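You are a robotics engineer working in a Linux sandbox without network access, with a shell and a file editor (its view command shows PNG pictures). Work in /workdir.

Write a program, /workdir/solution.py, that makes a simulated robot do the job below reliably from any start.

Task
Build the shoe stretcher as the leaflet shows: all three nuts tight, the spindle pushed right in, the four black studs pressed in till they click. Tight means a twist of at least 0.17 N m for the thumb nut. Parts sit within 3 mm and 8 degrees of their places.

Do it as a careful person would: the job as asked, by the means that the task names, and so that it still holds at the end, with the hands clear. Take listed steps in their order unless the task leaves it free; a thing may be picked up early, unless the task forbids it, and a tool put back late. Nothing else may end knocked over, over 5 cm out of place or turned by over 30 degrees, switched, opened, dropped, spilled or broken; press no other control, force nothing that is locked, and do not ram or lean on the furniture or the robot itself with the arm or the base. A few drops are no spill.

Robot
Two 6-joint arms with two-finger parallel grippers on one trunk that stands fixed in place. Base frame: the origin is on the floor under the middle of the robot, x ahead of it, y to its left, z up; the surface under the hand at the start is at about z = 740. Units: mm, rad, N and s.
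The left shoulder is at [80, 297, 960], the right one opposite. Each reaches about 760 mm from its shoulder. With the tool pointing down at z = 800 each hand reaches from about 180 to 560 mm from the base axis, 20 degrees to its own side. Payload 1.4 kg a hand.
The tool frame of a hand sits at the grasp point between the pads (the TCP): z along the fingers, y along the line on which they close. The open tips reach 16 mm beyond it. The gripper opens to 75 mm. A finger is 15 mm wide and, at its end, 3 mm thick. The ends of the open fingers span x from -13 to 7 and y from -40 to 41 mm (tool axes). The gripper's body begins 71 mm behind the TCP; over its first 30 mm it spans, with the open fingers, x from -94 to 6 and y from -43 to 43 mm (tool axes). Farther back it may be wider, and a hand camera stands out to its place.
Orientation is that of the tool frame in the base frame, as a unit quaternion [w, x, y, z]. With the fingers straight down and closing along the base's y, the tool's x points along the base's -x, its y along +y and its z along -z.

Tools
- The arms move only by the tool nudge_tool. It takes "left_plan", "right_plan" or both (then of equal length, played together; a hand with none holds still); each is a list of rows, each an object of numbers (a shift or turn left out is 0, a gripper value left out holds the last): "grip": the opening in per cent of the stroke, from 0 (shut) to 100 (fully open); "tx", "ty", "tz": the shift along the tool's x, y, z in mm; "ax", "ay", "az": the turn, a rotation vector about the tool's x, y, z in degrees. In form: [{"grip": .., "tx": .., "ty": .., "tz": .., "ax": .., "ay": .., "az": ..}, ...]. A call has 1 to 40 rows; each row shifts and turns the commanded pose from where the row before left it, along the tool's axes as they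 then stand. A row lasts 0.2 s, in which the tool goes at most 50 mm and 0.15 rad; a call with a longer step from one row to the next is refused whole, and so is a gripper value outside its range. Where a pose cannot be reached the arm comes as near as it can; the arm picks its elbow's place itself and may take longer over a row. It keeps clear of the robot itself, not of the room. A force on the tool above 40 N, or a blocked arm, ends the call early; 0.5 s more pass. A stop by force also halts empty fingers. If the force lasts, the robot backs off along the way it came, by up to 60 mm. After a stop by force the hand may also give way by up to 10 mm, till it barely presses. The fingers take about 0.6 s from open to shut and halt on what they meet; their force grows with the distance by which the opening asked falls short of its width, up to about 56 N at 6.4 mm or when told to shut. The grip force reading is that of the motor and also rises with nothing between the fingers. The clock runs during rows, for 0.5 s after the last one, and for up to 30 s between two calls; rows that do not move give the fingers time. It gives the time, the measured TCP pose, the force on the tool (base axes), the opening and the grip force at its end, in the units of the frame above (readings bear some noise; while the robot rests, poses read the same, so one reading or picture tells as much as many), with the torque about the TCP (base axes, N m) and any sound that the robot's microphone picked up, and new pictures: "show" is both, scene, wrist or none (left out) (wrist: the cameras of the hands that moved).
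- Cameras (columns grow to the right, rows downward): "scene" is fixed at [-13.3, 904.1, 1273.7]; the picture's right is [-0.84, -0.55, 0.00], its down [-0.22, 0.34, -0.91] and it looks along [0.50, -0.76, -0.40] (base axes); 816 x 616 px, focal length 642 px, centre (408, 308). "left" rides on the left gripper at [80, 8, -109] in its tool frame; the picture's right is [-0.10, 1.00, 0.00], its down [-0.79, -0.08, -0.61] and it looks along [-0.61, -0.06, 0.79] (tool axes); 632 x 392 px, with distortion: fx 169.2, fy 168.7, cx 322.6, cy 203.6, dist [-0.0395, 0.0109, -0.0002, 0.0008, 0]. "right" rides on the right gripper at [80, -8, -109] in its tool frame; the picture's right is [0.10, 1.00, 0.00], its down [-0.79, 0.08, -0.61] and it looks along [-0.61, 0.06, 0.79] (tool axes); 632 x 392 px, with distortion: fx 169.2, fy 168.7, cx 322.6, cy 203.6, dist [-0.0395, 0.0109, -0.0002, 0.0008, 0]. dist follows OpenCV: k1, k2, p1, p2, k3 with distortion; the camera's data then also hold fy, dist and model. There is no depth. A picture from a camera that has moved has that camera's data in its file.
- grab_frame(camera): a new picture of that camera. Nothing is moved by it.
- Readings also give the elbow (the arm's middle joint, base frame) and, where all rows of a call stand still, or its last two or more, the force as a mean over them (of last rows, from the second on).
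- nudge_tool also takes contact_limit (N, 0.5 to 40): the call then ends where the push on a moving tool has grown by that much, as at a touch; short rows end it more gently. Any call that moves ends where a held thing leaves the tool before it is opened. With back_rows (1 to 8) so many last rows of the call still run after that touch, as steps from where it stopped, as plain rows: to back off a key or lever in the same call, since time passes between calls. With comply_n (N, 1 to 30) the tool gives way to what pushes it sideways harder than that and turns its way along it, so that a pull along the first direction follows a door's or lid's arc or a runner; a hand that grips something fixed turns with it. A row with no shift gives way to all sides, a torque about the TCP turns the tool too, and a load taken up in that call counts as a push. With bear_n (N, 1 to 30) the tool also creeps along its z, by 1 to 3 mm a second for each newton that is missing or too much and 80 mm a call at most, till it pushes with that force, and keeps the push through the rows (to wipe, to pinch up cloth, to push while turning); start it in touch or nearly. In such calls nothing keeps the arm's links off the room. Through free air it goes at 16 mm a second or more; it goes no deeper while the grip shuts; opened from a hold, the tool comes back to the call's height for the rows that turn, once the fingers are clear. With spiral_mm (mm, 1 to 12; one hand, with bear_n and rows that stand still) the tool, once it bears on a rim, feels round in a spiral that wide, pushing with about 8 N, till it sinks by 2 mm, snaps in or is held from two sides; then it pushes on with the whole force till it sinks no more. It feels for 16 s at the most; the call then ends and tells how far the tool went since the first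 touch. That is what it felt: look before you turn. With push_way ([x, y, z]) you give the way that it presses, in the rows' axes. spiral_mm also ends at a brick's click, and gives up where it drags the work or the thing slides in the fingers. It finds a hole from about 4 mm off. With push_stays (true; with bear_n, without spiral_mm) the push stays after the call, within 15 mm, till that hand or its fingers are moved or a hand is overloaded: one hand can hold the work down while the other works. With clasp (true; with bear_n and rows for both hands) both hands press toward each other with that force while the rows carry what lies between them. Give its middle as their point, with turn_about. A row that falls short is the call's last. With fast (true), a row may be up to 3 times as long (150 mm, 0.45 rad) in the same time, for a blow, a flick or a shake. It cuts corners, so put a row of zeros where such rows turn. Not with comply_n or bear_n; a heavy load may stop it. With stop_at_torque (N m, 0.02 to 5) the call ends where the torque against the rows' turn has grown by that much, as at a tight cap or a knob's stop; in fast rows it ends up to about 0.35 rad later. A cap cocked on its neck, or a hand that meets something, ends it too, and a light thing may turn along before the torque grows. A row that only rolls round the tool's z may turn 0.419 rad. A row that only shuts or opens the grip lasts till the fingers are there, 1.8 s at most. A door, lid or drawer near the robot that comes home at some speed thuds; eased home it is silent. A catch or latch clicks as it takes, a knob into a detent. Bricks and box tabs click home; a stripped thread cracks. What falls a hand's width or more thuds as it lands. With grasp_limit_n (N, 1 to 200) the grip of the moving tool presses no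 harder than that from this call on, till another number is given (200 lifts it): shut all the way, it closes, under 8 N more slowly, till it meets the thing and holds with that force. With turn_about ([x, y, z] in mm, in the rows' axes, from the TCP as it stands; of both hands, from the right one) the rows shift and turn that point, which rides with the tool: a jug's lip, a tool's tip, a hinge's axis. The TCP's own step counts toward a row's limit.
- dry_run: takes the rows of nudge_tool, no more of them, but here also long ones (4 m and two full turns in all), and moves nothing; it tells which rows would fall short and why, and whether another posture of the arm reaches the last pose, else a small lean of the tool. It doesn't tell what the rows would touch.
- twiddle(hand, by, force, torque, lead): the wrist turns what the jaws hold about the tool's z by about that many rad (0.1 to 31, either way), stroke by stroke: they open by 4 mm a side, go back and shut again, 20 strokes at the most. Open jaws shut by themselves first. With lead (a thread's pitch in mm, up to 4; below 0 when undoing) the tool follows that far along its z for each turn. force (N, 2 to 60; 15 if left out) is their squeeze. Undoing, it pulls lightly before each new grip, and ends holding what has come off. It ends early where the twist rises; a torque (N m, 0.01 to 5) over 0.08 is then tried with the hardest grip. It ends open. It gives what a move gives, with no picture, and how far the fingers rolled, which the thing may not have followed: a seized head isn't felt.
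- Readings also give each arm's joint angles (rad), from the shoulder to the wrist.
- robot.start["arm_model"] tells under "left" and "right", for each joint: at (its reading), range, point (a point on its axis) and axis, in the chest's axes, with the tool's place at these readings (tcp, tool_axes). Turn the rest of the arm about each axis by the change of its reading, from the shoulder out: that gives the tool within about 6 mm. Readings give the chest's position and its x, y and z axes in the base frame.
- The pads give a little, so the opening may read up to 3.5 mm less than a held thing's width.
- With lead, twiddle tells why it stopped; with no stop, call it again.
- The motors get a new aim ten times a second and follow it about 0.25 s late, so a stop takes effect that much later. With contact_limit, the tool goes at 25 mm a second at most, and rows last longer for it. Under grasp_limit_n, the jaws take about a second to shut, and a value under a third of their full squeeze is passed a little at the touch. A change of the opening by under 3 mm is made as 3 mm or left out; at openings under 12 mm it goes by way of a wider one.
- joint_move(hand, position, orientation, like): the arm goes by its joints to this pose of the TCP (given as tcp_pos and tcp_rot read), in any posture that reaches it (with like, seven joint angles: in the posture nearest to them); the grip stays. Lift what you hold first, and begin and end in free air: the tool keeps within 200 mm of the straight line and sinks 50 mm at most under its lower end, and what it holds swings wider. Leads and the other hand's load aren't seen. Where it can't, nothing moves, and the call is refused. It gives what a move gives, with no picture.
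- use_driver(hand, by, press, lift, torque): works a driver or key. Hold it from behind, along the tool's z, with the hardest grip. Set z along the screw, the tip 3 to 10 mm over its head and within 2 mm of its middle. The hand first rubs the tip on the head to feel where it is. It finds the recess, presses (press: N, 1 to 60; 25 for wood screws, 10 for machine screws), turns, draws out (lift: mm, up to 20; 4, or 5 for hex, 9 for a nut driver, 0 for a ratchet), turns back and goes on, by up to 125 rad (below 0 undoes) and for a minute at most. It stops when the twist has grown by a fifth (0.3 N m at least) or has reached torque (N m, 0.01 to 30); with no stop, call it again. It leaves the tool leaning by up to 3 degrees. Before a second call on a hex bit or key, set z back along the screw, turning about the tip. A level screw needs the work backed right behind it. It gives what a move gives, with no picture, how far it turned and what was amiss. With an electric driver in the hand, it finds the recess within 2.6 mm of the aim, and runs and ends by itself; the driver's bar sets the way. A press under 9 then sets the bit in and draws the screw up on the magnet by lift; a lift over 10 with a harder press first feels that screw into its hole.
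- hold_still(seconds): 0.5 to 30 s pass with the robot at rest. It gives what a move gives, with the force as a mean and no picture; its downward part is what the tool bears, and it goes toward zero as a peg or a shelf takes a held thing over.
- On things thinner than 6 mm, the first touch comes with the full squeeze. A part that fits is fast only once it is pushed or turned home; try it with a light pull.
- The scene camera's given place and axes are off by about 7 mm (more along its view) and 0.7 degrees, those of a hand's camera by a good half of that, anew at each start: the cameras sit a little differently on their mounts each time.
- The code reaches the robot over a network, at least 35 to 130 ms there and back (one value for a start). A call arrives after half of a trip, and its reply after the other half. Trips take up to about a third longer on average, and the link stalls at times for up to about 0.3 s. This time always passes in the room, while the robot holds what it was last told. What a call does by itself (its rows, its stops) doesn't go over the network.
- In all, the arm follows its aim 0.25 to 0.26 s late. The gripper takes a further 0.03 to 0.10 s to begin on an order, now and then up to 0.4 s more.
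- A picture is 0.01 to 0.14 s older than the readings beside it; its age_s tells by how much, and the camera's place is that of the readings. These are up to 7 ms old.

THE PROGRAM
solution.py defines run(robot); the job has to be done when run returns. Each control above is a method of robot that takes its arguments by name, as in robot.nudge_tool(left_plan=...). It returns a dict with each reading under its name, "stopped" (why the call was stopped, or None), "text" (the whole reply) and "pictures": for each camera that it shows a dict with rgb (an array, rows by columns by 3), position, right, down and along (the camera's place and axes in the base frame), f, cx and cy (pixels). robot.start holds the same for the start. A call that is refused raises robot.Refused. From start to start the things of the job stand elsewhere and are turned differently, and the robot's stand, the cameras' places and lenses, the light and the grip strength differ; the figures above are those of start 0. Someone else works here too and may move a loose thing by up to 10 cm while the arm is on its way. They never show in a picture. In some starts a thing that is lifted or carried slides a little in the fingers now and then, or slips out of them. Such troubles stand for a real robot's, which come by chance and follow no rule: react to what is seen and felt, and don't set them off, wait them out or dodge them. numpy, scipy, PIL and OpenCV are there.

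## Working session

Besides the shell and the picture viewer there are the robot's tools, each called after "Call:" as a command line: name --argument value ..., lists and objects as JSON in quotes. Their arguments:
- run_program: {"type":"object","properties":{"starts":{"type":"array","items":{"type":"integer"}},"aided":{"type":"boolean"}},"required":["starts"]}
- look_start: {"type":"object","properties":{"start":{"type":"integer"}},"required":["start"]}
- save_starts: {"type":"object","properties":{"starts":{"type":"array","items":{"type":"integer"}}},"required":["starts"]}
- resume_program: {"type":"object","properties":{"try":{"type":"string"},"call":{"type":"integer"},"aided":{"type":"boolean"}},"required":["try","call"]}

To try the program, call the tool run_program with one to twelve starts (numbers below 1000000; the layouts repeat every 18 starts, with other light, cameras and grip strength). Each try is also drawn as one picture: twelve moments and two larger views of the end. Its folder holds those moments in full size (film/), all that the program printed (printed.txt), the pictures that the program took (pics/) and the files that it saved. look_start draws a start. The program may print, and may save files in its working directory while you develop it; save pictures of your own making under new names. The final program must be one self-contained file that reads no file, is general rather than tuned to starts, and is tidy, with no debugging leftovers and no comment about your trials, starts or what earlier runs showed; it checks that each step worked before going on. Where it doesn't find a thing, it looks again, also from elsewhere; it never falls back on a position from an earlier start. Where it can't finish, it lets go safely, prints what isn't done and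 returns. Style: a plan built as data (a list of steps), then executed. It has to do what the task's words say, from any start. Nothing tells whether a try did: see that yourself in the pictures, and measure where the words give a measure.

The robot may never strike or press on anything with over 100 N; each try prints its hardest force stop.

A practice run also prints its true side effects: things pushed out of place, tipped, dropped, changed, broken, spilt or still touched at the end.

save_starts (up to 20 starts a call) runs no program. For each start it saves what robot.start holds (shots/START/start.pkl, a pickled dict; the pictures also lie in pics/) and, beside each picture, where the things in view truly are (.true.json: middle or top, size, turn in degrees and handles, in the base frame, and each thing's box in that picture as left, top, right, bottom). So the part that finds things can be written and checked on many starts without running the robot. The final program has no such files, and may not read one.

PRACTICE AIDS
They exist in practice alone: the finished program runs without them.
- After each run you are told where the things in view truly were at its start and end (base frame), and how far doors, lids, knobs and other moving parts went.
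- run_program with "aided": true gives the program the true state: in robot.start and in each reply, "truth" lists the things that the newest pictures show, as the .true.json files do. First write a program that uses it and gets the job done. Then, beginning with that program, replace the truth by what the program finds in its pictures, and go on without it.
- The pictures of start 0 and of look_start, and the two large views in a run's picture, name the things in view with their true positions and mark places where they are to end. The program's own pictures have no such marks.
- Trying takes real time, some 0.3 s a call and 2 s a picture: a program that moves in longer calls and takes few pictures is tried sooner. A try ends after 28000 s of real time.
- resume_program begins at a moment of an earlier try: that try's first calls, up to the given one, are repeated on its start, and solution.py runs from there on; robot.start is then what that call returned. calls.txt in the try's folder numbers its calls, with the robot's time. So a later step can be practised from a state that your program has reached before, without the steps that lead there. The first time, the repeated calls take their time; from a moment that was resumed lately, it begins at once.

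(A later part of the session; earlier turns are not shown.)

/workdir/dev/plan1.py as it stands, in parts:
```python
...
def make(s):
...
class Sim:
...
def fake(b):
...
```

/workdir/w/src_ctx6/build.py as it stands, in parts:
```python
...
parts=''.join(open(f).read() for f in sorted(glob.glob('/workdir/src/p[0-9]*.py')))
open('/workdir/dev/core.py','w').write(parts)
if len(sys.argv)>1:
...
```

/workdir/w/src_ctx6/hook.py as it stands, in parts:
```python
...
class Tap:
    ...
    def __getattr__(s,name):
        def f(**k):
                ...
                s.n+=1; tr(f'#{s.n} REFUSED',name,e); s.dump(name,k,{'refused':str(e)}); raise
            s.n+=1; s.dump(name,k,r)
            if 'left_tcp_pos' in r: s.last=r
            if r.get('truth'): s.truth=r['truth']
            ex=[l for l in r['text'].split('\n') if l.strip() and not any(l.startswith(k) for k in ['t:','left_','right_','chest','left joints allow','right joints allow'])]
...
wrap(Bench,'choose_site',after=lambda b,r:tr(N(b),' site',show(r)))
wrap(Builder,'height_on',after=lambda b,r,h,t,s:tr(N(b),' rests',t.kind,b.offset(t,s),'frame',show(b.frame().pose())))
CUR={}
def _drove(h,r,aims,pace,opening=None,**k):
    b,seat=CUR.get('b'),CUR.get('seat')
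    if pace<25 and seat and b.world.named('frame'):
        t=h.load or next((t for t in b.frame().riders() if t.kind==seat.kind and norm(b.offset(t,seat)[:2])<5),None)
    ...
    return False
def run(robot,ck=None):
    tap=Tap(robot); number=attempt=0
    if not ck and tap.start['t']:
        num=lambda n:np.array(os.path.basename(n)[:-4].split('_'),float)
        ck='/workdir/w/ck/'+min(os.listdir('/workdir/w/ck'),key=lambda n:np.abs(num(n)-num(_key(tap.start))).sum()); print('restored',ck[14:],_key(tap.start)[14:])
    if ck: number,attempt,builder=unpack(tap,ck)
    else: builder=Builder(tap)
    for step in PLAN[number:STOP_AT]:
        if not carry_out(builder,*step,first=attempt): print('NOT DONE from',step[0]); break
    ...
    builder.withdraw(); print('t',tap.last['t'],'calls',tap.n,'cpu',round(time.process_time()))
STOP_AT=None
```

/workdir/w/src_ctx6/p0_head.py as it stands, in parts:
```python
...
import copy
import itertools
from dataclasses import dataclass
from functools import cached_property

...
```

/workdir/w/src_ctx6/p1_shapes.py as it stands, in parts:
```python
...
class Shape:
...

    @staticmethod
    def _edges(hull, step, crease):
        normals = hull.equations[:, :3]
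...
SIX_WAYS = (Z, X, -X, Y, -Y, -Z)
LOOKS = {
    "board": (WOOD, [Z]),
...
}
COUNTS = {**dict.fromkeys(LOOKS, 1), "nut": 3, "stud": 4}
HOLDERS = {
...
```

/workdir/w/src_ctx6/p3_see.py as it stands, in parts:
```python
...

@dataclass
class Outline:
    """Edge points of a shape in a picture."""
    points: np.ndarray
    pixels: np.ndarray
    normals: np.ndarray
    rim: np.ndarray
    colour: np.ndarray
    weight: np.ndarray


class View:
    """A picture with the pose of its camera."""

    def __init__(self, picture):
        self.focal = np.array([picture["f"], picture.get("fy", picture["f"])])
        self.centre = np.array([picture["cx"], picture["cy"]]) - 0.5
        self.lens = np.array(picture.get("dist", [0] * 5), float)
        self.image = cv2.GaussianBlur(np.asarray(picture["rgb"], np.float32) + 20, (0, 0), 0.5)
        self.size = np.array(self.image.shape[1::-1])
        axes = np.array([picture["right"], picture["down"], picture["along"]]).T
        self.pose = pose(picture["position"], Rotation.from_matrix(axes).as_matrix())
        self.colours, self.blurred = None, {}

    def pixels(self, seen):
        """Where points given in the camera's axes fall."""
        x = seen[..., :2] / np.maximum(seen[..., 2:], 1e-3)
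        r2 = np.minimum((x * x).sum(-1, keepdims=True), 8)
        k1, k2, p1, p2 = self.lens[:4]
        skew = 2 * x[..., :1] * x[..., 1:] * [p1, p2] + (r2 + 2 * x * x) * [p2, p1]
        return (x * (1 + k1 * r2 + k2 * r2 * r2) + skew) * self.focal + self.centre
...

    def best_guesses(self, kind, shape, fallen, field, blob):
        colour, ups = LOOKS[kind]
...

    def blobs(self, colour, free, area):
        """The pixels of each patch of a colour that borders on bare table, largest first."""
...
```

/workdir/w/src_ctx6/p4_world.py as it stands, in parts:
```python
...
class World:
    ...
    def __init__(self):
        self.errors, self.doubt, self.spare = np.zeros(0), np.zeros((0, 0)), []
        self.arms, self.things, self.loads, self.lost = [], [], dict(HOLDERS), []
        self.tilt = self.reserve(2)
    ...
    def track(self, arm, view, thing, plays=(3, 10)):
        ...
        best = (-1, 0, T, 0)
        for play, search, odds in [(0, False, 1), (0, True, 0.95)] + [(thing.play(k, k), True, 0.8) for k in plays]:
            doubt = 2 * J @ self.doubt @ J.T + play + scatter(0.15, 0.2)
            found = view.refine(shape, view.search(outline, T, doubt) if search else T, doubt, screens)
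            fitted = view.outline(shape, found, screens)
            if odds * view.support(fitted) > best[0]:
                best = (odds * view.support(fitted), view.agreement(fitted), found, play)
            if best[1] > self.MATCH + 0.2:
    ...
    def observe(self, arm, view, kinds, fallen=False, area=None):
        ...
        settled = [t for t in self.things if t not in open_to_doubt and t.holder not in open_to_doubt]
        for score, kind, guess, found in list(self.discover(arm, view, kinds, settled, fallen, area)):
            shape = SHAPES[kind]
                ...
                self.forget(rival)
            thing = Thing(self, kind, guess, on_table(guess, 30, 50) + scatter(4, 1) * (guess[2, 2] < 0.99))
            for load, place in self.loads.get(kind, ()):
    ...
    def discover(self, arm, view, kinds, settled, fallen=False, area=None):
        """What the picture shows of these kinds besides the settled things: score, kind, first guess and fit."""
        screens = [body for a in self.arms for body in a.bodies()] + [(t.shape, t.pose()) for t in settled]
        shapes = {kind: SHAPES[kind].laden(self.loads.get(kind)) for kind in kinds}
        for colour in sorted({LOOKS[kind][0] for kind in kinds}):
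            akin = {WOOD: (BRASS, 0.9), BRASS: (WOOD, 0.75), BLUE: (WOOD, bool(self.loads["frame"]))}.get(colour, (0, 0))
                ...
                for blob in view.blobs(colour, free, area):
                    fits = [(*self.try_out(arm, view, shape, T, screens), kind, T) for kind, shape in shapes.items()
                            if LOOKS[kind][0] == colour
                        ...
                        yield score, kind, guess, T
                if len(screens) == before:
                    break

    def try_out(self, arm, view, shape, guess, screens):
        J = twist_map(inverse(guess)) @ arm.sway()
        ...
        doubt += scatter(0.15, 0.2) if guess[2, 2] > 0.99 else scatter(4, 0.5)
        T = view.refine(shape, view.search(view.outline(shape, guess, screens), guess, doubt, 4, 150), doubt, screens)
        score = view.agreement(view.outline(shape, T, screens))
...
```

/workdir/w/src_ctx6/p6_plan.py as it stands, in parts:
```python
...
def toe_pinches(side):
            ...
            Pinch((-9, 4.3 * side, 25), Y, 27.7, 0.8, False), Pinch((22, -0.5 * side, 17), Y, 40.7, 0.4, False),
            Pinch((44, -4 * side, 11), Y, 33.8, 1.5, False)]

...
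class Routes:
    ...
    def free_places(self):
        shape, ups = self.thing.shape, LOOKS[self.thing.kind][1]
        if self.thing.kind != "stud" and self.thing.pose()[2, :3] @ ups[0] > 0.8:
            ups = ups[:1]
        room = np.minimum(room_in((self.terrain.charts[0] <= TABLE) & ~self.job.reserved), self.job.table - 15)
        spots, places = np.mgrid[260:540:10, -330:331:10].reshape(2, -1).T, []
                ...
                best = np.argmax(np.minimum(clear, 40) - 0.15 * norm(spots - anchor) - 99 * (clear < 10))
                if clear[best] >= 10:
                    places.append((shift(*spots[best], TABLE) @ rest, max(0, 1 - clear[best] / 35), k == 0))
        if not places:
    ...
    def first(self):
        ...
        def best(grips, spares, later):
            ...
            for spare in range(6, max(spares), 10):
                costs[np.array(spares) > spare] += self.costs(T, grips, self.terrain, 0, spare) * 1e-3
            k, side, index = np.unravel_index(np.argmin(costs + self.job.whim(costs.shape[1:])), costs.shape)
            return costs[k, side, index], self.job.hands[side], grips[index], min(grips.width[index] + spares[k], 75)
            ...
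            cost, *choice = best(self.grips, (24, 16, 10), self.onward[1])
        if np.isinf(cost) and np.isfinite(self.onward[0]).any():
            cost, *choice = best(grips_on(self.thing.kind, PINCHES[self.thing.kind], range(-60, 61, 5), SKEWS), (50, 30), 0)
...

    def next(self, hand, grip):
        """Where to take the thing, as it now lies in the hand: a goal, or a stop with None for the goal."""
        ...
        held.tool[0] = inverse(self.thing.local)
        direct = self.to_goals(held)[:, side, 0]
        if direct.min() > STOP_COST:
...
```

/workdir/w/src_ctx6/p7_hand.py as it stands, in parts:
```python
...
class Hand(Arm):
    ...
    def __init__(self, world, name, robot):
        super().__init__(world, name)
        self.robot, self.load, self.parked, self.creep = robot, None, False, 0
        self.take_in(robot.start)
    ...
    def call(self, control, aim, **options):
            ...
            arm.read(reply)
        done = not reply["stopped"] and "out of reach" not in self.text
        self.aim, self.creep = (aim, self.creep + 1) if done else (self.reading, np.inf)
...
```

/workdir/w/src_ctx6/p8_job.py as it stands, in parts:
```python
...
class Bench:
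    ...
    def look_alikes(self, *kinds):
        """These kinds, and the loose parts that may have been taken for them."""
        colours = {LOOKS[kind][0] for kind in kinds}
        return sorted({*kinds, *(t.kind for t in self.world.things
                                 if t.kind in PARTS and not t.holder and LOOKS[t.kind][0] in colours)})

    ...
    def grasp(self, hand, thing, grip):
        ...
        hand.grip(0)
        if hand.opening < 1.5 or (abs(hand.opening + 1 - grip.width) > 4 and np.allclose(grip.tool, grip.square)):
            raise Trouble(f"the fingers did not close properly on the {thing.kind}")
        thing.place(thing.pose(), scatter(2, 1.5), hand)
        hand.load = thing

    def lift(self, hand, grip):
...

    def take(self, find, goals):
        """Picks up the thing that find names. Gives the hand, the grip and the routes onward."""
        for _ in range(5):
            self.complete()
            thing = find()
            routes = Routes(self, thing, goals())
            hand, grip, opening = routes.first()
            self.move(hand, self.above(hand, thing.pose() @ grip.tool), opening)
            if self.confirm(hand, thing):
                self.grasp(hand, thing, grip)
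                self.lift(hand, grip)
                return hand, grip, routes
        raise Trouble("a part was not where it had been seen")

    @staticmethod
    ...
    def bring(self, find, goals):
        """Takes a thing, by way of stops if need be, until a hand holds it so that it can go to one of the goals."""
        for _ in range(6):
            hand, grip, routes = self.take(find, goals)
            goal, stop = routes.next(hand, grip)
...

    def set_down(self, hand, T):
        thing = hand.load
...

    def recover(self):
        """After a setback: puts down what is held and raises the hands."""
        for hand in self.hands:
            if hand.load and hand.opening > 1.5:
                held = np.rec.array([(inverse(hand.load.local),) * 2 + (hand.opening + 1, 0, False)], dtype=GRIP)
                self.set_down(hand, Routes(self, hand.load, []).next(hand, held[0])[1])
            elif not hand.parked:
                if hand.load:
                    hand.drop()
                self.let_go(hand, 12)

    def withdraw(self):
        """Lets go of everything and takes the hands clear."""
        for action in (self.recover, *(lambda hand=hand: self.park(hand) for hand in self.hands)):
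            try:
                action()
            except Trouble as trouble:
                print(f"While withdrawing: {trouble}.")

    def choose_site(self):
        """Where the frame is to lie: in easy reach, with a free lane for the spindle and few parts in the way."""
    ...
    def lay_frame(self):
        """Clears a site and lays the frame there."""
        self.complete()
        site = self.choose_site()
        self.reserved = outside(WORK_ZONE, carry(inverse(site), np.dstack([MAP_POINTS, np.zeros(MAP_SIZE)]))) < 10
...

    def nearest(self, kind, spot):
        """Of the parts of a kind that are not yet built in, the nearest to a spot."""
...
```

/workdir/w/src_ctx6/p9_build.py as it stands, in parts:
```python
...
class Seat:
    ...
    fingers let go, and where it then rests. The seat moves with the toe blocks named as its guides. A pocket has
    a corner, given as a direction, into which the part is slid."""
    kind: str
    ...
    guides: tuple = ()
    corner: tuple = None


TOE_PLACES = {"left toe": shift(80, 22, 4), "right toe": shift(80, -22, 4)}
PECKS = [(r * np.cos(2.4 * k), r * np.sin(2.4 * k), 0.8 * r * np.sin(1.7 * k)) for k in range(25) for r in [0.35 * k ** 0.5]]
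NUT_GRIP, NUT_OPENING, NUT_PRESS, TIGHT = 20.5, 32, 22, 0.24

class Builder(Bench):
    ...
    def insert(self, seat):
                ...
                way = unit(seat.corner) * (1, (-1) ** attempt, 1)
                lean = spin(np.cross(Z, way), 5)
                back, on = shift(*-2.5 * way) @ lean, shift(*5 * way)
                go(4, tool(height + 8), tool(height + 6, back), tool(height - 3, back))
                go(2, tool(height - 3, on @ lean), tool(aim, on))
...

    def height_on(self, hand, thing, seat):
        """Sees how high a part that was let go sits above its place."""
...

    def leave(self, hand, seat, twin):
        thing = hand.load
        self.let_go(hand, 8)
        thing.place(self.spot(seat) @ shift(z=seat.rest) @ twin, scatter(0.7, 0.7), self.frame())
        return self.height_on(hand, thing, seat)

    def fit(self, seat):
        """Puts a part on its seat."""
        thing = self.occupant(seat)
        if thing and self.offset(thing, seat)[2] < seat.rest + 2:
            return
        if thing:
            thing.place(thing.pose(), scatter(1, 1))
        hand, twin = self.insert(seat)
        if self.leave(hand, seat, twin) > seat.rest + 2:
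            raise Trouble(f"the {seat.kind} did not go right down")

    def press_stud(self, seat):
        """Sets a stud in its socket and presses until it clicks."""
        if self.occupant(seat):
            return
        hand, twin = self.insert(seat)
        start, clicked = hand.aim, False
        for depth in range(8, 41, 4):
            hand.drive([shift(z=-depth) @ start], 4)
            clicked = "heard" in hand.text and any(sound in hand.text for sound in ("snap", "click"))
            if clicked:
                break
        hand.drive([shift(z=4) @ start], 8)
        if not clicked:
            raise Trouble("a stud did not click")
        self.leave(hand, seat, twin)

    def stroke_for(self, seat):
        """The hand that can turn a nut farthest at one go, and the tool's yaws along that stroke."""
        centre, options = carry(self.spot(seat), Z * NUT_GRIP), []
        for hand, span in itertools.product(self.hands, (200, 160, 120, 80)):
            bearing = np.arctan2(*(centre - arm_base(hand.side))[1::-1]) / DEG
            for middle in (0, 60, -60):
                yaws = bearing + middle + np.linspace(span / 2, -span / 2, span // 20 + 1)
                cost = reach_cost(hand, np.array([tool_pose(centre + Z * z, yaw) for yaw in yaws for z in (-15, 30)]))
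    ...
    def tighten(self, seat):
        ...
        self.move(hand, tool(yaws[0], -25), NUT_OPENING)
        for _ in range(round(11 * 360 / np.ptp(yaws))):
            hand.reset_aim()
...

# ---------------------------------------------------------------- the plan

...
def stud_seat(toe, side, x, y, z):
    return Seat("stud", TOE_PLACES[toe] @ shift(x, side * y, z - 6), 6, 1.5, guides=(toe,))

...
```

```bash
cd /workdir; export OMP_NUM_THREADS=1; cat > w/e.py <<'E'
import sys; sys.path.insert(0,'/workdir/dev'); from ed import sub
sub('p1_shapes.py',
 (('LOOKS = {','COUNTS ='),'''

@dataclass
class Look:
    """A thing's colour, and which of its directions may point up: in a steady rest, the usual one first, or aslant."""
    colour: int
    rests: tuple = (Z,)
    slants: tuple = ()


def toe_look(side):
    rolls = [(-0.1 * np.sin(roll) ** 3, -side * np.cos(roll), -np.sin(roll)) for roll in np.arange(0, 91, 18) * DEG]
    return Look(WOOD, (Z, X), ((0.09, side, 0), *rolls))


LOOKS = {
    "board": Look(WOOD),
    "frame": Look(BLUE),
    "rack": Look(WOOD),
    "left toe": toe_look(1),
    "right toe": toe_look(-1),
    "heel": Look(WOOD, SIX_WAYS),
    "wedge": Look(BLACK, SIX_WAYS[:2] + SIX_WAYS[3:], (-X, (-0.47, 0.88, 0), (-0.47, -0.88, 0))),
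    "bearing": Look(BRASS, (Z, X, Y)),
    "nut": Look(BRASS, (Z, -Z, X), ((0.79, 0, 0.61),)),
    "stud": Look(BLACK, (X,), ((0.75, 0, 0.66), -Z)),
    "spindle": Look(RED, ((-0.04, 0, 1),)),
    "link": Look(STEEL),
}
'''))
sub('p3_see.py',
 (('    def best_guesses','    def blobs'),'''    def best_guesses(self, look, shape, fallen, field, blob):
        found = [guess for up in (look.rests + look.slants if fallen else look.rests[:1])
                 for guess in sorted(self.guesses(shape, up, look.colour, field, blob), key=lambda guess: -guess[0])[:4]]
        return [T for gain, T in found if gain > 0.8 * max(gain for gain, _ in found)]

'''))
sub('p4_world.py',
 ('''        for play, search, odds in [(0, False, 1), (0, True, 0.95)] + [(thing.play(k, k), True, 0.8) for k in plays]:
''','''        for play, search in [(0, False), (0, True)] + [(thing.play(k, k), True) for k in plays]:
'''),
 ('''            fitted = view.outline(shape, found, screens)
            if odds''','''            fitted = view.outline(shape, found, screens)
            odds = 0.35 + 0.6 * np.exp(-0.5 * norm(np.divide(gap_between(T, found), (4, 6))) ** 2) if search else 1
            if odds'''),
 ('for score, kind, guess, found in list(','for score, kind, guess, found, doubt in list('),
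 ('on_table(guess, 30, 50) + scatter(4, 1) * (guess[2, 2] < 0.99))','on_table(guess, 30, 50) + doubt)'),
 ('score, kind, first guess and fit."""','score, kind, guess, fit and doubt."""'),
 ('sorted({LOOKS[kind][0] for kind in kinds})','sorted({LOOKS[kind].colour for kind in kinds})'),
 (('                    fits = [(*self.try_out','                if len(screens) == before'),'''                    guesses = [(kind, T) for kind, shape in shapes.items() if LOOKS[kind].colour == colour
                               for T in view.best_guesses(LOOKS[kind], shape, fallen, field * free, blob)]
                    for doubt in (scatter(0.15, 0.2), scatter(5, 1.5))[:1 + fallen]:
                        fits = [(*self.try_out(arm, view, shapes[kind], T, doubt, screens), kind, T) for kind, T in guesses]
                        score, T, kind, guess = max(fits, key=lambda fit: fit[0], default=(0, 0, 0, 0))
                        if score > self.FIND and all(norm(S[:3, 3] - T[:3, 3]) > 18 for _, S in screens):
                            screens.append((shapes[kind], T))
                            yield score, kind, guess, T, doubt
                            break
'''),
 (('    def try_out','        T = view.refine(shape, view.search(view.outline(shape, guess'),'''    def try_out(self, arm, view, shape, guess, doubt, screens):
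        J = twist_map(inverse(guess)) @ arm.sway()
        doubt = doubt + J @ self.doubt @ J.T + on_table(guess, 5, 0.03 * shape.radius + 2)
'''),
 ('self.arms, self.things, self.loads, self.lost = [], [], dict(HOLDERS), []','self.arms, self.things, self.loads, self.lost, self.clicked = [], [], dict(HOLDERS), [], False'))
sub('p6_plan.py',
 ('''            Pinch((44, -4 * side, 11), Y, 33.8, 1.5, False)]''','''            Pinch((44, -4 * side, 11), Y, 33.8, 1.5, False), Pinch((-30, -6 * side, 18.3), Z, 36.7, 0.8, False),
            Pinch((14, -8 * side, 16), Z, 32.3, 0.5, False)]'''),
 (('        shape, ups = self.thing.shape, LOOKS','        room = np.minimum'),'''        shape, ups, as_held = self.thing.shape, LOOKS[self.thing.kind].rests, self.thing.pose()[2, :3]
        ups = ups[:1] if as_held @ ups[0] > 0.8 else ups
        ups += (as_held,) * (isinstance(self.thing.holder, Arm) and not self.goals)
'''),
 ('''max(0, 1 - clear[best] / 35), k == 0))''','''cost, k == 0))'''),
 ('''                if clear[best] >= 10:
''','''                cost = max(0, 1 - clear[best] / 35) + 20 * (up is as_held)
                if clear[best] >= 10:
'''),
 ('''                costs[np.array(spares) > spare] += self.costs(T, grips, self.terrain, 0, spare) * 1e-3
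''','''                costs[np.array(spares) > spare] += np.where(np.isinf(self.costs(T, grips, self.terrain, 0, spare)), np.inf, 0)
'''),
 ('if np.isinf(cost) and np.isfinite(self.onward[0]).any():','if np.isinf(cost) and np.isfinite(self.onward[0]).any() and not self.job.on_frame(self.thing):'),
 (('    def next(self, hand, grip):','        direct = self.to_goals'),'''    def next(self, hand):
        """Where to take the thing, as it now lies in the hand: a goal, or a stop with None for the goal."""
        held = np.rec.array([(inverse(self.thing.local),) * 2 + (hand.opening + 1, 0, hand.fits)], dtype=GRIP)
        side = self.job.hands.index(hand)
'''))
sub('p7_hand.py',
 ('self.robot, self.load, self.parked, self.creep = robot, None, False, 0','self.robot, self.load, self.fits, self.parked, self.creep = robot, None, False, False, 0'),
 ('''        done = not reply["stopped"]''','''        self.world.clicked |= bool(re.search("heard.*(snap|click)", self.text))
        done = not reply["stopped"]'''))
sub('p0_head.py',('import itertools\n','import itertools\nimport re\n'))
sub('p8_job.py',
 ('colours = {LOOKS[kind][0] for kind in kinds}','colours = {LOOKS[kind].colour for kind in kinds}'),
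 ('LOOKS[t.kind][0] in colours','LOOKS[t.kind].colour in colours'),
 ('''        if hand.opening < 1.5 or (abs(hand.opening + 1 - grip.width) > 4 and np.allclose(grip.tool, grip.square)):
''','''        widths = [grip.width] if np.allclose(grip.tool, grip.square) else [pinch.width for pinch in PINCHES[thing.kind]]
        if not min(widths) - 4 < hand.opening + 1 < max(widths) + 4:
'''),
 ('        hand.load = thing\n','        hand.load, hand.fits = thing, grip.fits\n'),
 (('    def take(self, find, goals):','    @staticmethod\n    def above'),'''    def take(self, find, goals):
        """Picks up the thing that find names, in a grip that leads on to one of the goals. Gives the hand."""
        for _ in range(5):
            self.complete()
            thing = find()
            hand, grip, opening = Routes(self, thing, goals()).first()
            self.move(hand, self.above(hand, thing.pose() @ grip.tool), opening)
            if self.confirm(hand, thing):
                self.grasp(hand, thing, grip)
                self.lift(hand, grip)
                return hand
        raise Trouble("a part was not where it had been seen")

'''),
 (('        for _ in range(6):\n            hand, grip, routes','    def set_down'),'''        for _ in range(7):
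            hand = next((hand for hand in self.hands if hand.load), None) or self.take(find, goals)
            goal, stop = Routes(self, hand.load, goals()).next(hand)
            if goal:
                return hand, goal
            self.set_down(hand, stop)
            if not goals():
                return None, None
        raise Trouble("a part could not be brought round")

    def put_away(self):
        """Sets down whatever is held."""
        if any(hand.load for hand in self.hands):
            self.bring(None, list)

'''),
 (('    def recover(self):','    def choose_site'),'''    def recover(self):
        """After a setback, raises the hands. After every second one, a load is set down to be taken afresh."""
        for hand in self.hands:
            if hand.load:
                hand.rise(35, 5)
            elif not hand.parked:
                self.let_go(hand, 12)
        if self.setbacks % 2 == 0 and not any(hand.load and hand.load.kind == "stud" for hand in self.hands):
            self.put_away()

    def withdraw(self):
        """Lets go of everything and takes the hands clear."""
        for action in (self.recover, self.put_away, *(lambda hand=hand: self.park(hand) for hand in self.hands)):
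            try:
                action()
            except Trouble as trouble:
                print(f"While withdrawing: {trouble}.")

'''),
 ('''        """Clears a site and lays the frame there."""
''','''        """Clears a site and lays the frame there."""
        self.put_away()
'''),
 ('''    def nearest(self''','''    def on_frame(self, thing):
        return thing.kind != "frame" and outside(WORK_ZONE, carry(inverse(self.frame().pose()), thing.middle())) < -15

    def nearest(self'''))
sub('p9_build.py',
 ('''a corner, given as a direction, into which the part is slid."""''','''a corner, given as a direction, into which the part is slid. A part that is hidden in its seat is tapped down;
    one that clicks is pressed until it does."""'''),
 ('    corner: tuple = None\n','    corner: tuple = None\n    tapped: bool = False\n    clicks: bool = False\n'),
 ('NUT_GRIP, NUT_OPENING, NUT_PRESS, TIGHT = 20.5, 32, 22, 0.24','''BORE_PECKS = ((0, 0), (0, 2.2), (0, -2.2), (2.2, 0), (-2.2, 0), (0, 4.2), (0, -4.2), (2.5, 2.5), (-2.5, -2.5))
FINGERTIP, NUT_GRIP, NUT_OPENING, NUT_PRESS, TIGHT = 16, 20.5, 32, 22, 0.25'''),
 ('''                lean = spin(np.cross(Z, way), 5)
                back, on = shift(*-2.5 * way) @ lean, shift(*5 * way)
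''','''                lean = spin(np.cross(Z, way), 7)
                back, on = shift(*-4.5 * way) @ lean, shift(*4 * way)
'''),
 (('    def height_on(self','    def stroke_for'),'''    def leave(self, hand, seat, twin):
        """Lets go of a part in its seat; True if it is seen to be right down."""
        thing, frame = hand.load, self.frame()
        self.let_go(hand, 8)
        thing.place(self.spot(seat) @ shift(z=seat.rest) @ twin, scatter(0.7, 0.7), frame)
        frame.unsettle(frame.play(1, 1))
        if seat.tapped:
            return False
        self.sight(hand)
        poses = [self.spot(seat) @ shift(z=height) @ twin for height in np.arange(seat.rest, seat.entry + 2, 3)]
        if not self.world.choose(hand, hand.view, thing, poses, scatter(1, 0.6)):
            self.world.lose(thing)
            raise Trouble(f"the {seat.kind} is not on its seat")
        return self.offset(thing, seat)[2] < seat.rest + 2

    def tap(self, seat):
        """Presses on a part in its seat with the closed fingertips; True if it is then right down."""
        thing = self.occupant(seat)
        top, terrain = thing.shape.vertices[:, 2].max() + FINGERTIP, self.terrain(thing)

        def tool(yaw, height):
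            return tool_pose(carry(self.spot(seat), Z * (top + height)), yaw)

        def cost(hand, yaw):
            reach = reach_cost(hand, np.array([tool(yaw, -15), tool(yaw, 30)])).max() + terrain.cost(0, tool(yaw, 1), 0)
            return reach + gap_between(hand.pose(), tool(yaw, 0))[1] / 90 + hand.parked + self.whim(1)[0]

        hand, yaw = min(itertools.product(self.hands, range(0, 360, 15)), key=lambda option: cost(*option))
        self.move(hand, tool(yaw, self.offset(thing, seat)[2] + 14), 0)
        self.sight(hand)
        for depth in (26, 36, 46) if seat.clicks else (9 - seat.rest,):
            hand.ease(tool(yaw, -depth), 4)
            if self.world.clicked:
                break
        height = carry(inverse(self.spot(seat)), hand.pose()[:3, 3])[2] - top
        hand.go([tool(yaw, height + 3), tool(yaw, height + 30)], 10)
        if height < -5.5:
            self.world.lose(thing)
            raise Trouble(f"the {seat.kind} is not on its seat")
        down = height < seat.rest + 2.5
        thing.local = shift(z=(not down) * (height - self.offset(thing, seat)[2])) @ thing.local
        return down and (self.world.clicked or not seat.clicks)

    def fit(self, seat):
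        """Puts a part on its seat. One that is there but cannot be pressed down is taken off and put on anew."""
        thing, self.world.clicked = self.occupant(seat), self.world.clicked and self.setbacks > 0
        if thing and self.tap(seat):
            return
        if thing:
            thing.place(thing.pose(), scatter(1, 1))
        hand, twin = self.insert(seat)
        if not self.leave(hand, seat, twin) and not self.tap(seat):
            raise Trouble(f"the {seat.kind} did not go right down")

'''),
 (('        for _ in range(round(11 * 360','# ---------------------------------------------------------------- the plan'),'''        for _ in range(round(7 * 360 / np.ptp(yaws))):
            hand.reset_aim()
            self.frame().unsettle(self.frame().play(1.5, 1.5))
            nut.unsettle(scatter(0.1, (0.1, 0.1, 0.3)))
            self.sight(hand, nut)
            height = max(self.offset(nut, seat)[2], 0)
            hand.go([tool(yaws[0])], 6)
            free_strokes = int((height - 0.7) * 360 / np.ptp(yaws))
            for _ in range(np.clip(free_strokes, 1, 4)):
                if free_strokes > 0:
                    hand.drive([hand.aim] + [hand.reading_for(tool(yaw, 1.5)) for yaw in yaws[1:]], 60, 0, fast=True)
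                elif self.bear_and_turn(hand, tool, yaws):
                    return self.let_go(hand, 10)
                if abs(hand.opening + 1 - PINCHES["nut"][0].width) > 4:
                    raise Trouble("the fingers are not round the nut")
                sunk = min(np.ptp(yaws) / 360, height)
                nut.local, height = shift(z=-sunk) @ nut.local, height - sunk
                back = [hand.reading_for(tool(yaw, -1)) for yaw in yaws[::-1] if yaw > self.yaw_near(hand, yaws) + 5]
                hand.drive([hand.aim, *back], 60, NUT_OPENING, fast=True)
        raise Trouble("a nut did not get tight")

    @staticmethod
    def yaw_near(hand, yaws):
        """The tool's yaw, counted as the yaws of a stroke are."""
        return (yaw_of(hand.pose() @ DOWN) - yaws.mean() + 180) % 360 - 180 + yaws.mean()

    def bear_and_turn(self, hand, tool, yaws):
        """One slow stroke under pressure, and a little more where it meets resistance; True if the nut is tight."""
        hand.drive([hand.aim, hand.reading_for(tool(yaws[0], NUT_PRESS))], 8, 0)
        if not hand.go([tool(yaw, NUT_PRESS) for yaw in yaws[1:]], 30, stop_at_torque=0.1):
            yaw = self.yaw_near(hand, yaws)
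            hand.go([tool(yaw, NUT_PRESS)], 8)
            while hand.torque[2] < TIGHT and yaw > yaws[-1]:
                yaw = max(yaw - (16 if hand.torque[2] < 0.12 else 8), yaws[-1])
                hand.go([tool(yaw, NUT_PRESS)], 20)
        twist, yaw = hand.torque[2], self.yaw_near(hand, yaws)
        hand.go([tool(yaw + 1, NUT_PRESS), tool(yaw + 1)], 8)
        return twist >= TIGHT

    def watcher_for(self, hand):
        """Takes the other hand to where it sees the frame's toe end, and gives it."""
        spot = carry(self.frame().pose(), (150, 0, 0))
        other, T = next(((other, T) for other, T in self.viewpoints(spot, 99) if other is not hand), (hand, None))
        if other is not hand:
            other.travel(T, self.terrain(), 75)
        return other

    def feed(self, hand, seat, twin, depths):
        """Pushes the spindle along its bore to these distances from home. Where it catches and pushes the frame
        away, it is tried a little aside. True if it got to all of them."""
        spindle, frame, watcher, aside = hand.load, self.frame(), self.watcher_for(hand), np.zeros(2)

        def push(*depths):
            hand.go([self.spot(seat) @ shift(depth, *aside) @ twin @ inverse(spindle.local) for depth in depths], 8)
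            frame.unsettle(frame.play(1, 4))
            if watcher.look(frame) == [False]:
                self.world.track(watcher, watcher.view, frame, (20, 40))
            return self.offset(spindle, seat)

        watcher.look(frame)
        for depth in depths:
            for attempt, peck in enumerate(aside + BORE_PECKS):
                aside = peck
                if push(*[depth - 20] * (attempt > 0), depth)[0] > depth - 6.5:
                    break
            else:
                push(depth - 25)
                return False
        return True

    def push_spindle(self, seat):
        """Feeds the spindle through the heel by its rod, then pushes it home by its handle."""
        if not self.occupant(seat):
            hand, twin = self.bring_to(seat, [shift(-195), shift(-88)])
            spindle = hand.load
            self.move(hand, self.spot(seat) @ shift(-195, 0, 20) @ twin @ inverse(spindle.local))
            hand.go([self.spot(seat) @ shift(-195) @ twin @ inverse(spindle.local)], 5)
            self.sight(hand)
            if not self.feed(hand, seat, twin, (-171, -88)) and self.offset(spindle, seat)[0] < -175:
                raise Trouble("the spindle did not go into the heel block")
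            self.let_go(hand, 20)
            spindle.place(spindle.pose(), scatter(1, 1), self.frame())
        spindle = self.occupant(seat)
        spindle.local = spindle.shape.alike(spindle.local, np.eye(4))
        grips = grips_on("spindle", [HANDLE])
        hand, grip, opening = Routes(self, spindle, [[spindle.pose(), self.spot(seat)]],
                                     grips[np.abs(grips.tool[:, 2, 1]) < 0.1]).first()
        self.move(hand, self.above(hand, spindle.pose() @ grip.tool), opening)
        self.sight(hand, spindle)
        self.grasp(hand, spindle, grip)
        hand.look(self.frame(), spindle)
        if self.feed(hand, seat, np.eye(4), [depth for depth in (-45, -3) if depth > self.offset(spindle, seat)[0]]):
            hand.go([shift(*self.spot(seat)[:3, 0] * 12) @ hand.pose_for(hand.aim)], 3)
        self.let_go(hand, 14)
        spindle.place(self.spot(seat) @ shift(min(self.offset(spindle, seat)[0], 0)), scatter(0.5, (2, 0.5, 0.5)), self.frame())
        self.frame().unsettle(self.frame().play(2, 5))
        self.sight(hand, spindle)
        if self.offset(spindle, seat)[0] < -2:
            raise Trouble("the spindle is not right in")


'''),
 ('z - 6), 6, 1.5, guides=(toe,))','z - 6), 6, 1.5, guides=(toe,), tapped=True, clicks=True)'),
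 (('    ("fit the wedge"','    ("fit the heel block"'),'''    ("fit the wedge", Builder.fit, Seat("wedge", shift(71, 0, 4), 36, 10, guides=tuple(TOES), corner=(-1, 1, 0), tapped=True)),
    ("fit the bearing", Builder.fit, Seat("bearing", shift(27.3, 0, 4), 31, 13, guides=tuple(TOES), corner=(1, 2, 0), tapped=True)),
'''),
 ('Seat("link", shift(27, 0, 35), 16, 10))','Seat("link", shift(27, 0, 35), 16, 10, tapped=True))'),
 ('Builder.press_stud','Builder.fit'))
sub('hook.py',
 ("wrap(Builder,'height_on',after=lambda b,r,h,t,s:tr(N(b),' rests',t.kind,b.offset(t,s),'frame',show(b.frame().pose())))",
  "wrap(Builder,'leave',after=lambda b,r,h,s,tw:tr(N(b),' left',s.kind,r,b.offset(b.occupant(s),s) if b.occupant(s) else None,'frame',show(b.frame().pose())))\nwrap(Builder,'tap',after=lambda b,r,s:tr(N(b),' tapped',s.kind,r))\n"
  "def _eased(h,r,goal,pace):\n    b,seat=CUR.get('b'),CUR.get('seat')\n    if seat and h.opening<2: tr(N(h),'  tip',carry(inverse(b.spot(seat)),carry(h.pose(),Z*16))-Z*SHAPES[seat.kind].vertices[:,2].max(),hstate(h))\nwrap(Hand,'ease',after=_eased)"),
 ("    if pace<25 and seat and b.world.named('frame'):","    if pace<35 and seat and b.world.named('frame') and (h.load or (seat.kind=='nut' and 15<h.opening<25)):"),
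 ("    for step in PLAN[number:STOP_AT]:","    if START>=1000 and START<2000 and not ck: return drop_test(builder,tap)\n    for step in PLAN[number:STOP_AT]:"),
 ("            s.n+=1; s.dump(name,k,r)\n","            s.n+=1; s.dump(name,k,r)\n            if time.time()-T0>WALL and not s.replay: print('WALL LIMIT at',s.n); tr('WALL LIMIT'); raise Stop()\n"),
 ("def run(robot,ck=None):\n","def run(robot,ck=None):\n    try: run_(robot,ck)\n    except Stop: pass\n    import resource; print('rss',resource.getrusage(resource.RUSAGE_SELF).ru_maxrss//1024,'wall',round(time.time()-T0))\ndef run_(robot,ck=None):\n"),
 ("STOP_AT=None","""STOP_AT=None; T0=time.time(); WALL=3300
class Stop(BaseException): pass
try: START=int(os.getcwd().split('_start')[-1])
except ValueError: START=-1
DROPS=[['link','stud','left toe','nut','wedge'],['spindle','nut','right toe','stud','link'],['heel','stud','bearing','link','left toe','nut']]
def drop_test(b,tap):
    b.survey(); CUR.update(b=b,seat=None); rng=np.random.default_rng(START)
    for kind in DROPS[START%3]:
        tr(f'=== #{tap.n} t{tap.last["t"]:.0f} drop',kind); b.setbacks=0
        try:
            goal=lambda:[[flat(x,y,yaw,TABLE+40)] for x,y in((380,150),(380,-150)) for yaw in range(0,360,60)]
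            h,g=b.bring(lambda:b.nearest(kind,np.array([350,0,740])),goal)
            stops=Routes(b,h.load,[]).stops; spot=stops[0][:3,3]; T=h.pose(); T[:3,3]=(*spot[:2],TABLE+65)
            T=T@spin(Y,rng.uniform(-25,25))@spin(X,rng.uniform(-15,15))
            b.move(h,T); h.drive([shift(*rng.normal(size=2)*12)@h.aim],40,h.opening+20)
            if h.load: h.drop()
        except Trouble as e: tr(N(b),'SETBACK',e)
        for b.setbacks in (1,2):
            with open('ck/%04d.pkl'%tap.n,'wb') as f: _P(f).dump((tap.n,0,0,b))
            try:
                b.recover(); lost=list(b.world.lost)
                if kind=='link':
                    for h,T in b.viewpoints(lost[0],3): b.move(h,T,75); h.snapshot()
                    COUNTS['link']=0; b.world.lost.clear(); break
                b.complete(); t=b.nearest(kind,lost[0] if lost else np.array([350,0,740])); tr(N(b),'FOUND',kind,show(t.pose()),[(u['centre'],u['tilt']) for u in tap.truth if NAMES.get(u['name'])==kind])
                h,g=b.bring(lambda:b.nearest(kind,t.middle()),goal); tr(N(b),'RECOVERED',kind); print('recovered',kind)
                if kind=='stud': b.move(h,flat(300,-420*h.side*-1,0,TABLE+5)@inverse(h.load.local)); t=h.load; b.let_go(h,10); b.world.forget(t); COUNTS[kind]-=1
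                else: b.put_away()
                break
            except Trouble as e:
                tr(N(b),'SETBACK',e); print(kind,e)
                if 'not found' in str(e): COUNTS[kind]-=1; b.world.lost.clear(); break
    b.withdraw()
os.makedirs('ck',exist_ok=True)"""))
E
python w/e.py && cd src && python build.py lab hook && cd .. && python -c "import ast;ast.parse(open('solution.py').read())" && grep -n "LOOKS\[" src/p*.py | cut -c1-150; cat dev/plan1.py | head -30; sed -n 1,25p dev/det3.py
```

```text
src/p4_world.py:309:        for colour in sorted({LOOKS[kind].colour for kind in kinds}):
src/p4_world.py:317:                    guesses = [(kind, T) for kind, shape in shapes.items() if LOOKS[kind].colour == colour
src/p4_world.py:318:                               for T in view.best_guesses(LOOKS[kind], shape, fallen, field * free, blob)]
src/p6_plan.py:148:        shape, ups, as_held = self.thing.shape, LOOKS[self.thing.kind].rests, self.thing.pose()[2, :3]
src/p8_job.py:107:        colours = {LOOKS[kind].colour for kind in kinds}
src/p8_job.py:109:                                 if t.kind in PARTS and not t.holder and LOOKS[t.kind].colour in colours)})
from cstat import *
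import glob,json,sys
def layout(s):
    out=[]
    fs=glob.glob(f'/workdir/shots/{s}/pics/*.true.json')
    ds=[json.load(open(f)) for f in fs]; ds=[d if isinstance(d,list) else d['things'] for d in ds]
    if s<12: ds.append(alltruth(load(f'018_start{s}')))
    for d in ds:
        for t in d:
            if not any(u['name']==t['name'] and np.linalg.norm(np.subtract(u['centre'],t['centre']))<5 for u in out): out.append(t)
    return out
log=load('018_start0'); st=log[0][2]; del log
def make(s):
    b=Builder(type('R',(),{'start':st})); w=b.world; L=layout(s)
    seed(w,[t for t in L if t['name'] not in('pressure stud','link plate','spindle')])
    for h in ('board','rack'):
        H=w.named(h)[0]
        for k,T in HOLDERS[h]: Thing(w,k,H.pose()@T,scatter(.1,.1),H)
    lf=[flat(*t['centre'][:2],t['yaw'])@shift(y=-96) for t in L if t['name']=='leaflet']+([pickle.load(open(f'../w/site{s}.pkl','rb'))[1]] if s<12 else [])
    if lf: Thing(w,'leaflet',lf[0]@shift(y=-8),scatter(0,0))
    else: print('noleaf',s)
    b.table=pickle.load(open(f'../w/site{s}.pkl','rb'))[0] if s<12 else room_in((MAP_POINTS[...,0]>170)&(np.abs(MAP_POINTS[...,1]+50)<480))
    return b
class Sim:
    pass
def fake(b):
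    out=[]
    def move(hand,goal,opening=None):
        if not hasattr(hand,'at'): hand.at=tool_pose((330,300*hand.side,900))
        hand.pose=lambda:hand.at
from cstat import *
import sys
KN=[k for k in LOOKS if k not in('stud','link','spindle')]
def survey(s,order=(4,5,2,9,10,7),verbose=False):
    log=load(f'018_start{s}'); fk=Fake(log); w=World(); L,R=Hand(w,'left',fk),Hand(w,'right',fk); w.arms=[L,R]; views=[]
    for i in order:
        r=log[i+1][2]
        for a in w.arms: a.read(r)
        a=[a for a in w.arms if a.name in r['pictures']][0]; v=w.view(a,r['pictures'][a.name]); w.observe(a,v,KN); views.append((a,a.reading,v))
        if verbose: print('  ',i,' '.join(f'{t.kind[:5]}{t.score:.2f}/{t.credit:.2f}' for t in w.things if not t.holder))
    return w,views,log
if __name__=='__main__':
  for s in map(int,sys.argv[1:]):
    t0=time.time(); w,views,log=survey(s,verbose=len(sys.argv)==2); o=''
    tr=[(NAMES[t['name']],truepose(t)) for t in alltruth(log) if t['name'] in NAMES]
    for k,T in tr:
        c=[t for t in w.things if t.kind==k]
        if not c: o+=f' !{k}'; continue
        t=min(c,key=lambda t:norm(t.pose()[:3,3]-T[:3,3])); d,an=gap_between(t.shape.alike(t.pose(),T),T)
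        o+=f' {k[:3]}{d:.0f}/{an:.0f}'
    print(s,f'{time.time()-t0:.0f}s',o)
```

```bash
cd /workdir; export OMP_NUM_THREADS=1; cat > w/e.py <<'E'
import sys; sys.path.insert(0,'/workdir/dev'); from ed import sub
sub('p9_build.py',
 ('''            reach = reach_cost(hand, np.array([tool(yaw, -15), tool(yaw, 30)])).max() + terrain.cost(0, tool(yaw, 1), 0)
            return reach + gap_between(hand.pose(), tool(yaw, 0))[1] / 90 + hand.parked + self.whim(1)[0]
''','''            reach = reach_cost(hand, np.array([tool(yaw, -15), tool(yaw, 30)])).max()
            turn = gap_between(hand.pose(), tool(yaw, 0))[1] / 90
            return reach + turn + min(terrain.cost(0, tool(yaw, 1), 0), 5) + hand.parked + self.whim(1)[0]
'''),
 ('return down and (self.world.clicked or not seat.clicks)','return self.world.clicked if seat.clicks else down'),
 (('                back = [hand.reading_for(tool(yaw, -1))','    def feed('),'''                hand.drive([hand.aim] + [hand.reading_for(tool(yaw, -1)) for yaw in yaws[-2::-1]], 60, NUT_OPENING, fast=True)
        raise Trouble("a nut did not get tight")

    @staticmethod
    def bear_and_turn(hand, tool, yaws):
        """One stroke under pressure, in small steps once it meets resistance; True if the nut is tight."""
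        hand.drive([hand.aim, hand.reading_for(tool(yaws[0], NUT_PRESS))], 8, 0)
        hand.go([tool(yaw, NUT_PRESS) for yaw in yaws[1:]], 30, stop_at_torque=0.1)
        yaw, twists = (yaw_of(hand.pose() @ DOWN) - yaws.mean() + 180) % 360 - 180 + yaws.mean(), [0, 0, hand.torque[2]]
        if yaw > yaws[-1] + 5:
            hand.go([tool(yaw, NUT_PRESS)], 8)
        while not (tight := twists[-1] >= TIGHT or min(twists[-3:]) >= SLIPPING) and yaw > yaws[-1] + 5:
            yaw = max(yaw - (16 if twists[-1] < 0.12 else 8), yaws[-1])
            hand.go([tool(yaw, NUT_PRESS)], 20)
            twists.append(hand.torque[2])
        hand.go([tool(yaw + 2.5, NUT_PRESS), tool(yaw + 2.5)], 8)
        return tight

    def watcher(self, hand):
        """Takes the free hand to where it sees the frame's toe end, and gives it."""
        for other, T in self.viewpoints(carry(self.frame().pose(), (150, 0, 0)), 1):
            other.travel(T, self.terrain(), 75)
            return other
        return hand

'''),
 ('self.watcher_for(hand)','self.watcher(hand)'),
 ('hand.go([shift(*self.spot(seat)[:3, 0] * 12) @ hand.pose_for(hand.aim)], 3)','hand.drive([shift(*self.spot(seat)[:3, 0] * 12) @ hand.aim], 3)'),
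 ('FINGERTIP, NUT_GRIP, NUT_OPENING, NUT_PRESS, TIGHT = 16, 20.5, 32, 22, 0.25','FINGERTIP, NUT_GRIP, NUT_OPENING, NUT_PRESS = 16, 20.5, 32, 22\nTIGHT, SLIPPING = 0.28, 0.21'))
E
python w/e.py && cd src && python build.py lab hook && cd .. ; sed -n 30,80p dev/plan1.py
```

```text
        hand.pose=lambda:hand.at
        p=hand.path_to(goal,b.terrain(hand.load),opening or hand.opening); q=arm_joints(hand.side,np.array(p))
        bad=np.maximum(JOINT_LOW-q,q-JOINT_HIGH).max()
        if bad>0: out.append(f'!path{bad:.2f}')
        hand.at=goal
        if opening: hand.opening=opening
    def take(find,goals):
        t=find(); r=Routes(b,t,goals()); h,g,o=r.first(); T=t.pose()@g.tool
        move(h,b.above(h,T),o); h.at=shift(z=22)@T; t.place(h.at@inverse(g.square),scatter(1,1),h); h.load=t; h.opening=g.width
        sk=gap_between(g.tool,g.square)[1]
        out.append(f'{t.kind[:5]}:{h.name[0]}{np.degrees(np.arccos(-T[2,2]+1e-12*T[2,2])):.0f}'+(f'~{sk:.0f}' if sk>1 else '')+(f'o{o-g.width:.0f}' if o-g.width<15 else ''))
        return h,g,r
    def set_down(h,T):
        t=h.load; move(h,shift(z=15)@T@inverse(t.local)); h.load=None; t.place(T,scatter(1,1)); h.at=shift(z=35)@h.at; out.append(f'>({T[0,3]:.0f},{T[1,3]:.0f},{yaw_of(T):.0f})')
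    b.take,b.set_down,b.complete=take,set_down,lambda:None
    def put(seat):
        h,twin=b.bring_to(seat,[shift(-195),shift(-88)] if seat.kind=='spindle' else [shift(z=seat.release)]); t=h.load
        T=b.spot(seat)@(shift(-195,0,20) if seat.kind=='spindle' else shift(z=seat.entry+15))@twin@inverse(t.local); move(h,T)
        h.load=None; t.place(b.spot(seat)@twin,scatter(1,1),b.frame())
        if seat.kind=='nut': out.append('s%.0f'%np.ptp(b.stroke_for(seat)[1]))
    return out,put
if __name__=='__main__':
  for s in map(int,sys.argv[1:]):
    t0=time.time(); b=make(s); out,put=fake(b)
    for name,op,*a in PLAN[1:]:
        try:
            put(*a) if a else op(b)
        except Trouble as e:
            out.append(f'!!{e}')
            for h in b.hands: h.load=None
    print(s,f'{time.time()-t0:.0f}s',' '.join(out),flush=True)
```

```bash
cd /workdir/dev; export OMP_NUM_THREADS=1 OPENBLAS_NUM_THREADS=1; sed -i 's/h.load=t; h.opening=g.width/h.load=t; h.fits=g.fits; h.opening=g.width-1/; s/        return h,g,r/        return h/' plan1.py; cat > plan2.py <<'E'
from plan1 import *
import copy
rng=np.random.default_rng(1)
for kind in sys.argv[1:]:
  look=LOOKS[kind]; seat=[a[2] for a in PLAN if len(a)>2 and a[2].kind==kind][0]
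  for up in look.rests+look.slants:
    res=[]
    for trial in range(4):
        b=make(2); out,put=fake(b); b.lay_frame(); out.clear()
        for _,op,*a in PLAN[2:]:
            if a[0] is seat: break
            t=b.nearest(a[0].kind,np.zeros(3)); t.place(b.spot(a[0]),scatter(1,1),b.frame())
        t=b.nearest(kind,b.spot(seat)[:3,3]); room=room_in(b.terrain(t).charts[0]<=TABLE)
        while True:
            p=np.array([rng.uniform(230,520),rng.uniform(-250,250),TABLE]); T=shift(*p)@spin(Z,rng.uniform(0,360))@t.shape.lying(up)
            if lookup(room,carry(T,t.shape.probes)).min()>15: break
        t.place(T,scatter(1,1)); b.nearest=lambda k,s:t
        try: put(seat); res.append('%d%s'%(sum(':' in o for o in out),'~'*any('~' in o for o in out)))
        except Trouble as e: res.append('FAIL(%d:%s)'%(len(out),str(e)[9:15]))
    print(kind,np.round(up,1),res,flush=True)
E
(python plan2.py "left toe" link stud > ../w/n1.txt 2>&1 &) ; python plan2.py nut spindle wedge heel bearing > ../w/n2.txt 2>&1; sleep 5; cat ../w/n1.txt ../w/n2.txt
```

```text
left toe [0. 0. 1.] ['1', '1', '1', '1']
left toe [1. 0. 0.] ['2', '3', '3', '2']
left toe [0.1 1.  0. ] ['3', '3', 'FAIL(0:no way)', '3']
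left toe [-0. -1. -0.] ['FAIL(1:nowher)', 'FAIL(1:nowher)', '3', '3']
left toe [-0.  -1.  -0.3] ['3', '3', '3', '3']
left toe [-0.  -0.8 -0.6] ['FAIL(1:nowher)', 'FAIL(1:nowher)', 'FAIL(1:nowher)', 'FAIL(1:nowher)']
left toe [-0.1 -0.6 -0.8] ['FAIL(1:nowher)', '3~', 'FAIL(1:nowher)', 'FAIL(1:nowher)']
left toe [-0.1 -0.3 -1. ] ['FAIL(0:no way)', '3', '3', '3']
left toe [-0.1 -0.  -1. ] ['FAIL(0:no way)', '3', 'FAIL(0:no way)', 'FAIL(0:no way)']
link [0. 0. 1.] ['1', '1', '1', '1']
stud [1. 0. 0.] ['1', '1', '1', '2']
stud [0.8 0.  0.7] ['1', '1', '1', '1']
stud [-0. -0. -1.] ['FAIL(0:no way)', 'FAIL(0:no way)', 'FAIL(0:no way)', 'FAIL(0:no way)']
nut [0. 0. 1.] ['1', '1', '1', '1']
nut [-0. -0. -1.] ['FAIL(0:no way)', 'FAIL(0:no way)', 'FAIL(0:no way)', 'FAIL(0:no way)']
nut [1. 0. 0.] ['2', '1', '1', '1']
nut [0.8 0.  0.6] ['2', '2', '2', '1']
spindle [-0.  0.  1.] ['1', '2', '1', '2']
wedge [0. 0. 1.] ['2', '2', '2', '2']
wedge [1. 0. 0.] ['3', '3', '3', '2']
wedge [0. 1. 0.] ['3', '2', '3', '2']
wedge [-0. -1. -0.] ['3', '3', '3', '3']
wedge [-0. -0. -1.] ['FAIL(0:no way)', 'FAIL(0:no way)', 'FAIL(0:no way)', 'FAIL(0:no way)']
wedge [-1. -0. -0.] ['2~', '2', '2', '2']
wedge [-0.5  0.9  0. ] ['FAIL(1:nowher)', '3~', 'FAIL(0:no way)', 'FAIL(0:no way)']
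wedge [-0.5 -0.9  0. ] ['3~', '3~', '3~', 'FAIL(0:no way)']
heel [0. 0. 1.] ['2', '2', '1', '1']
heel [1. 0. 0.] ['3', '2', '2', '2']
heel [-1. -0. -0.] ['2', '3', '3', '2']
heel [0. 1. 0.] ['3', '2', '3', '2']
heel [-0. -1. -0.] ['3', '2', '3', '3']
heel [-0. -0. -1.] ['3', '3', '4', '3']
bearing [0. 0. 1.] ['1', '1', '1', '1']
bearing [1. 0. 0.] ['3', '3', '2', '3~']
bearing [0. 1. 0.] ['2', '3', '3', '3']
```

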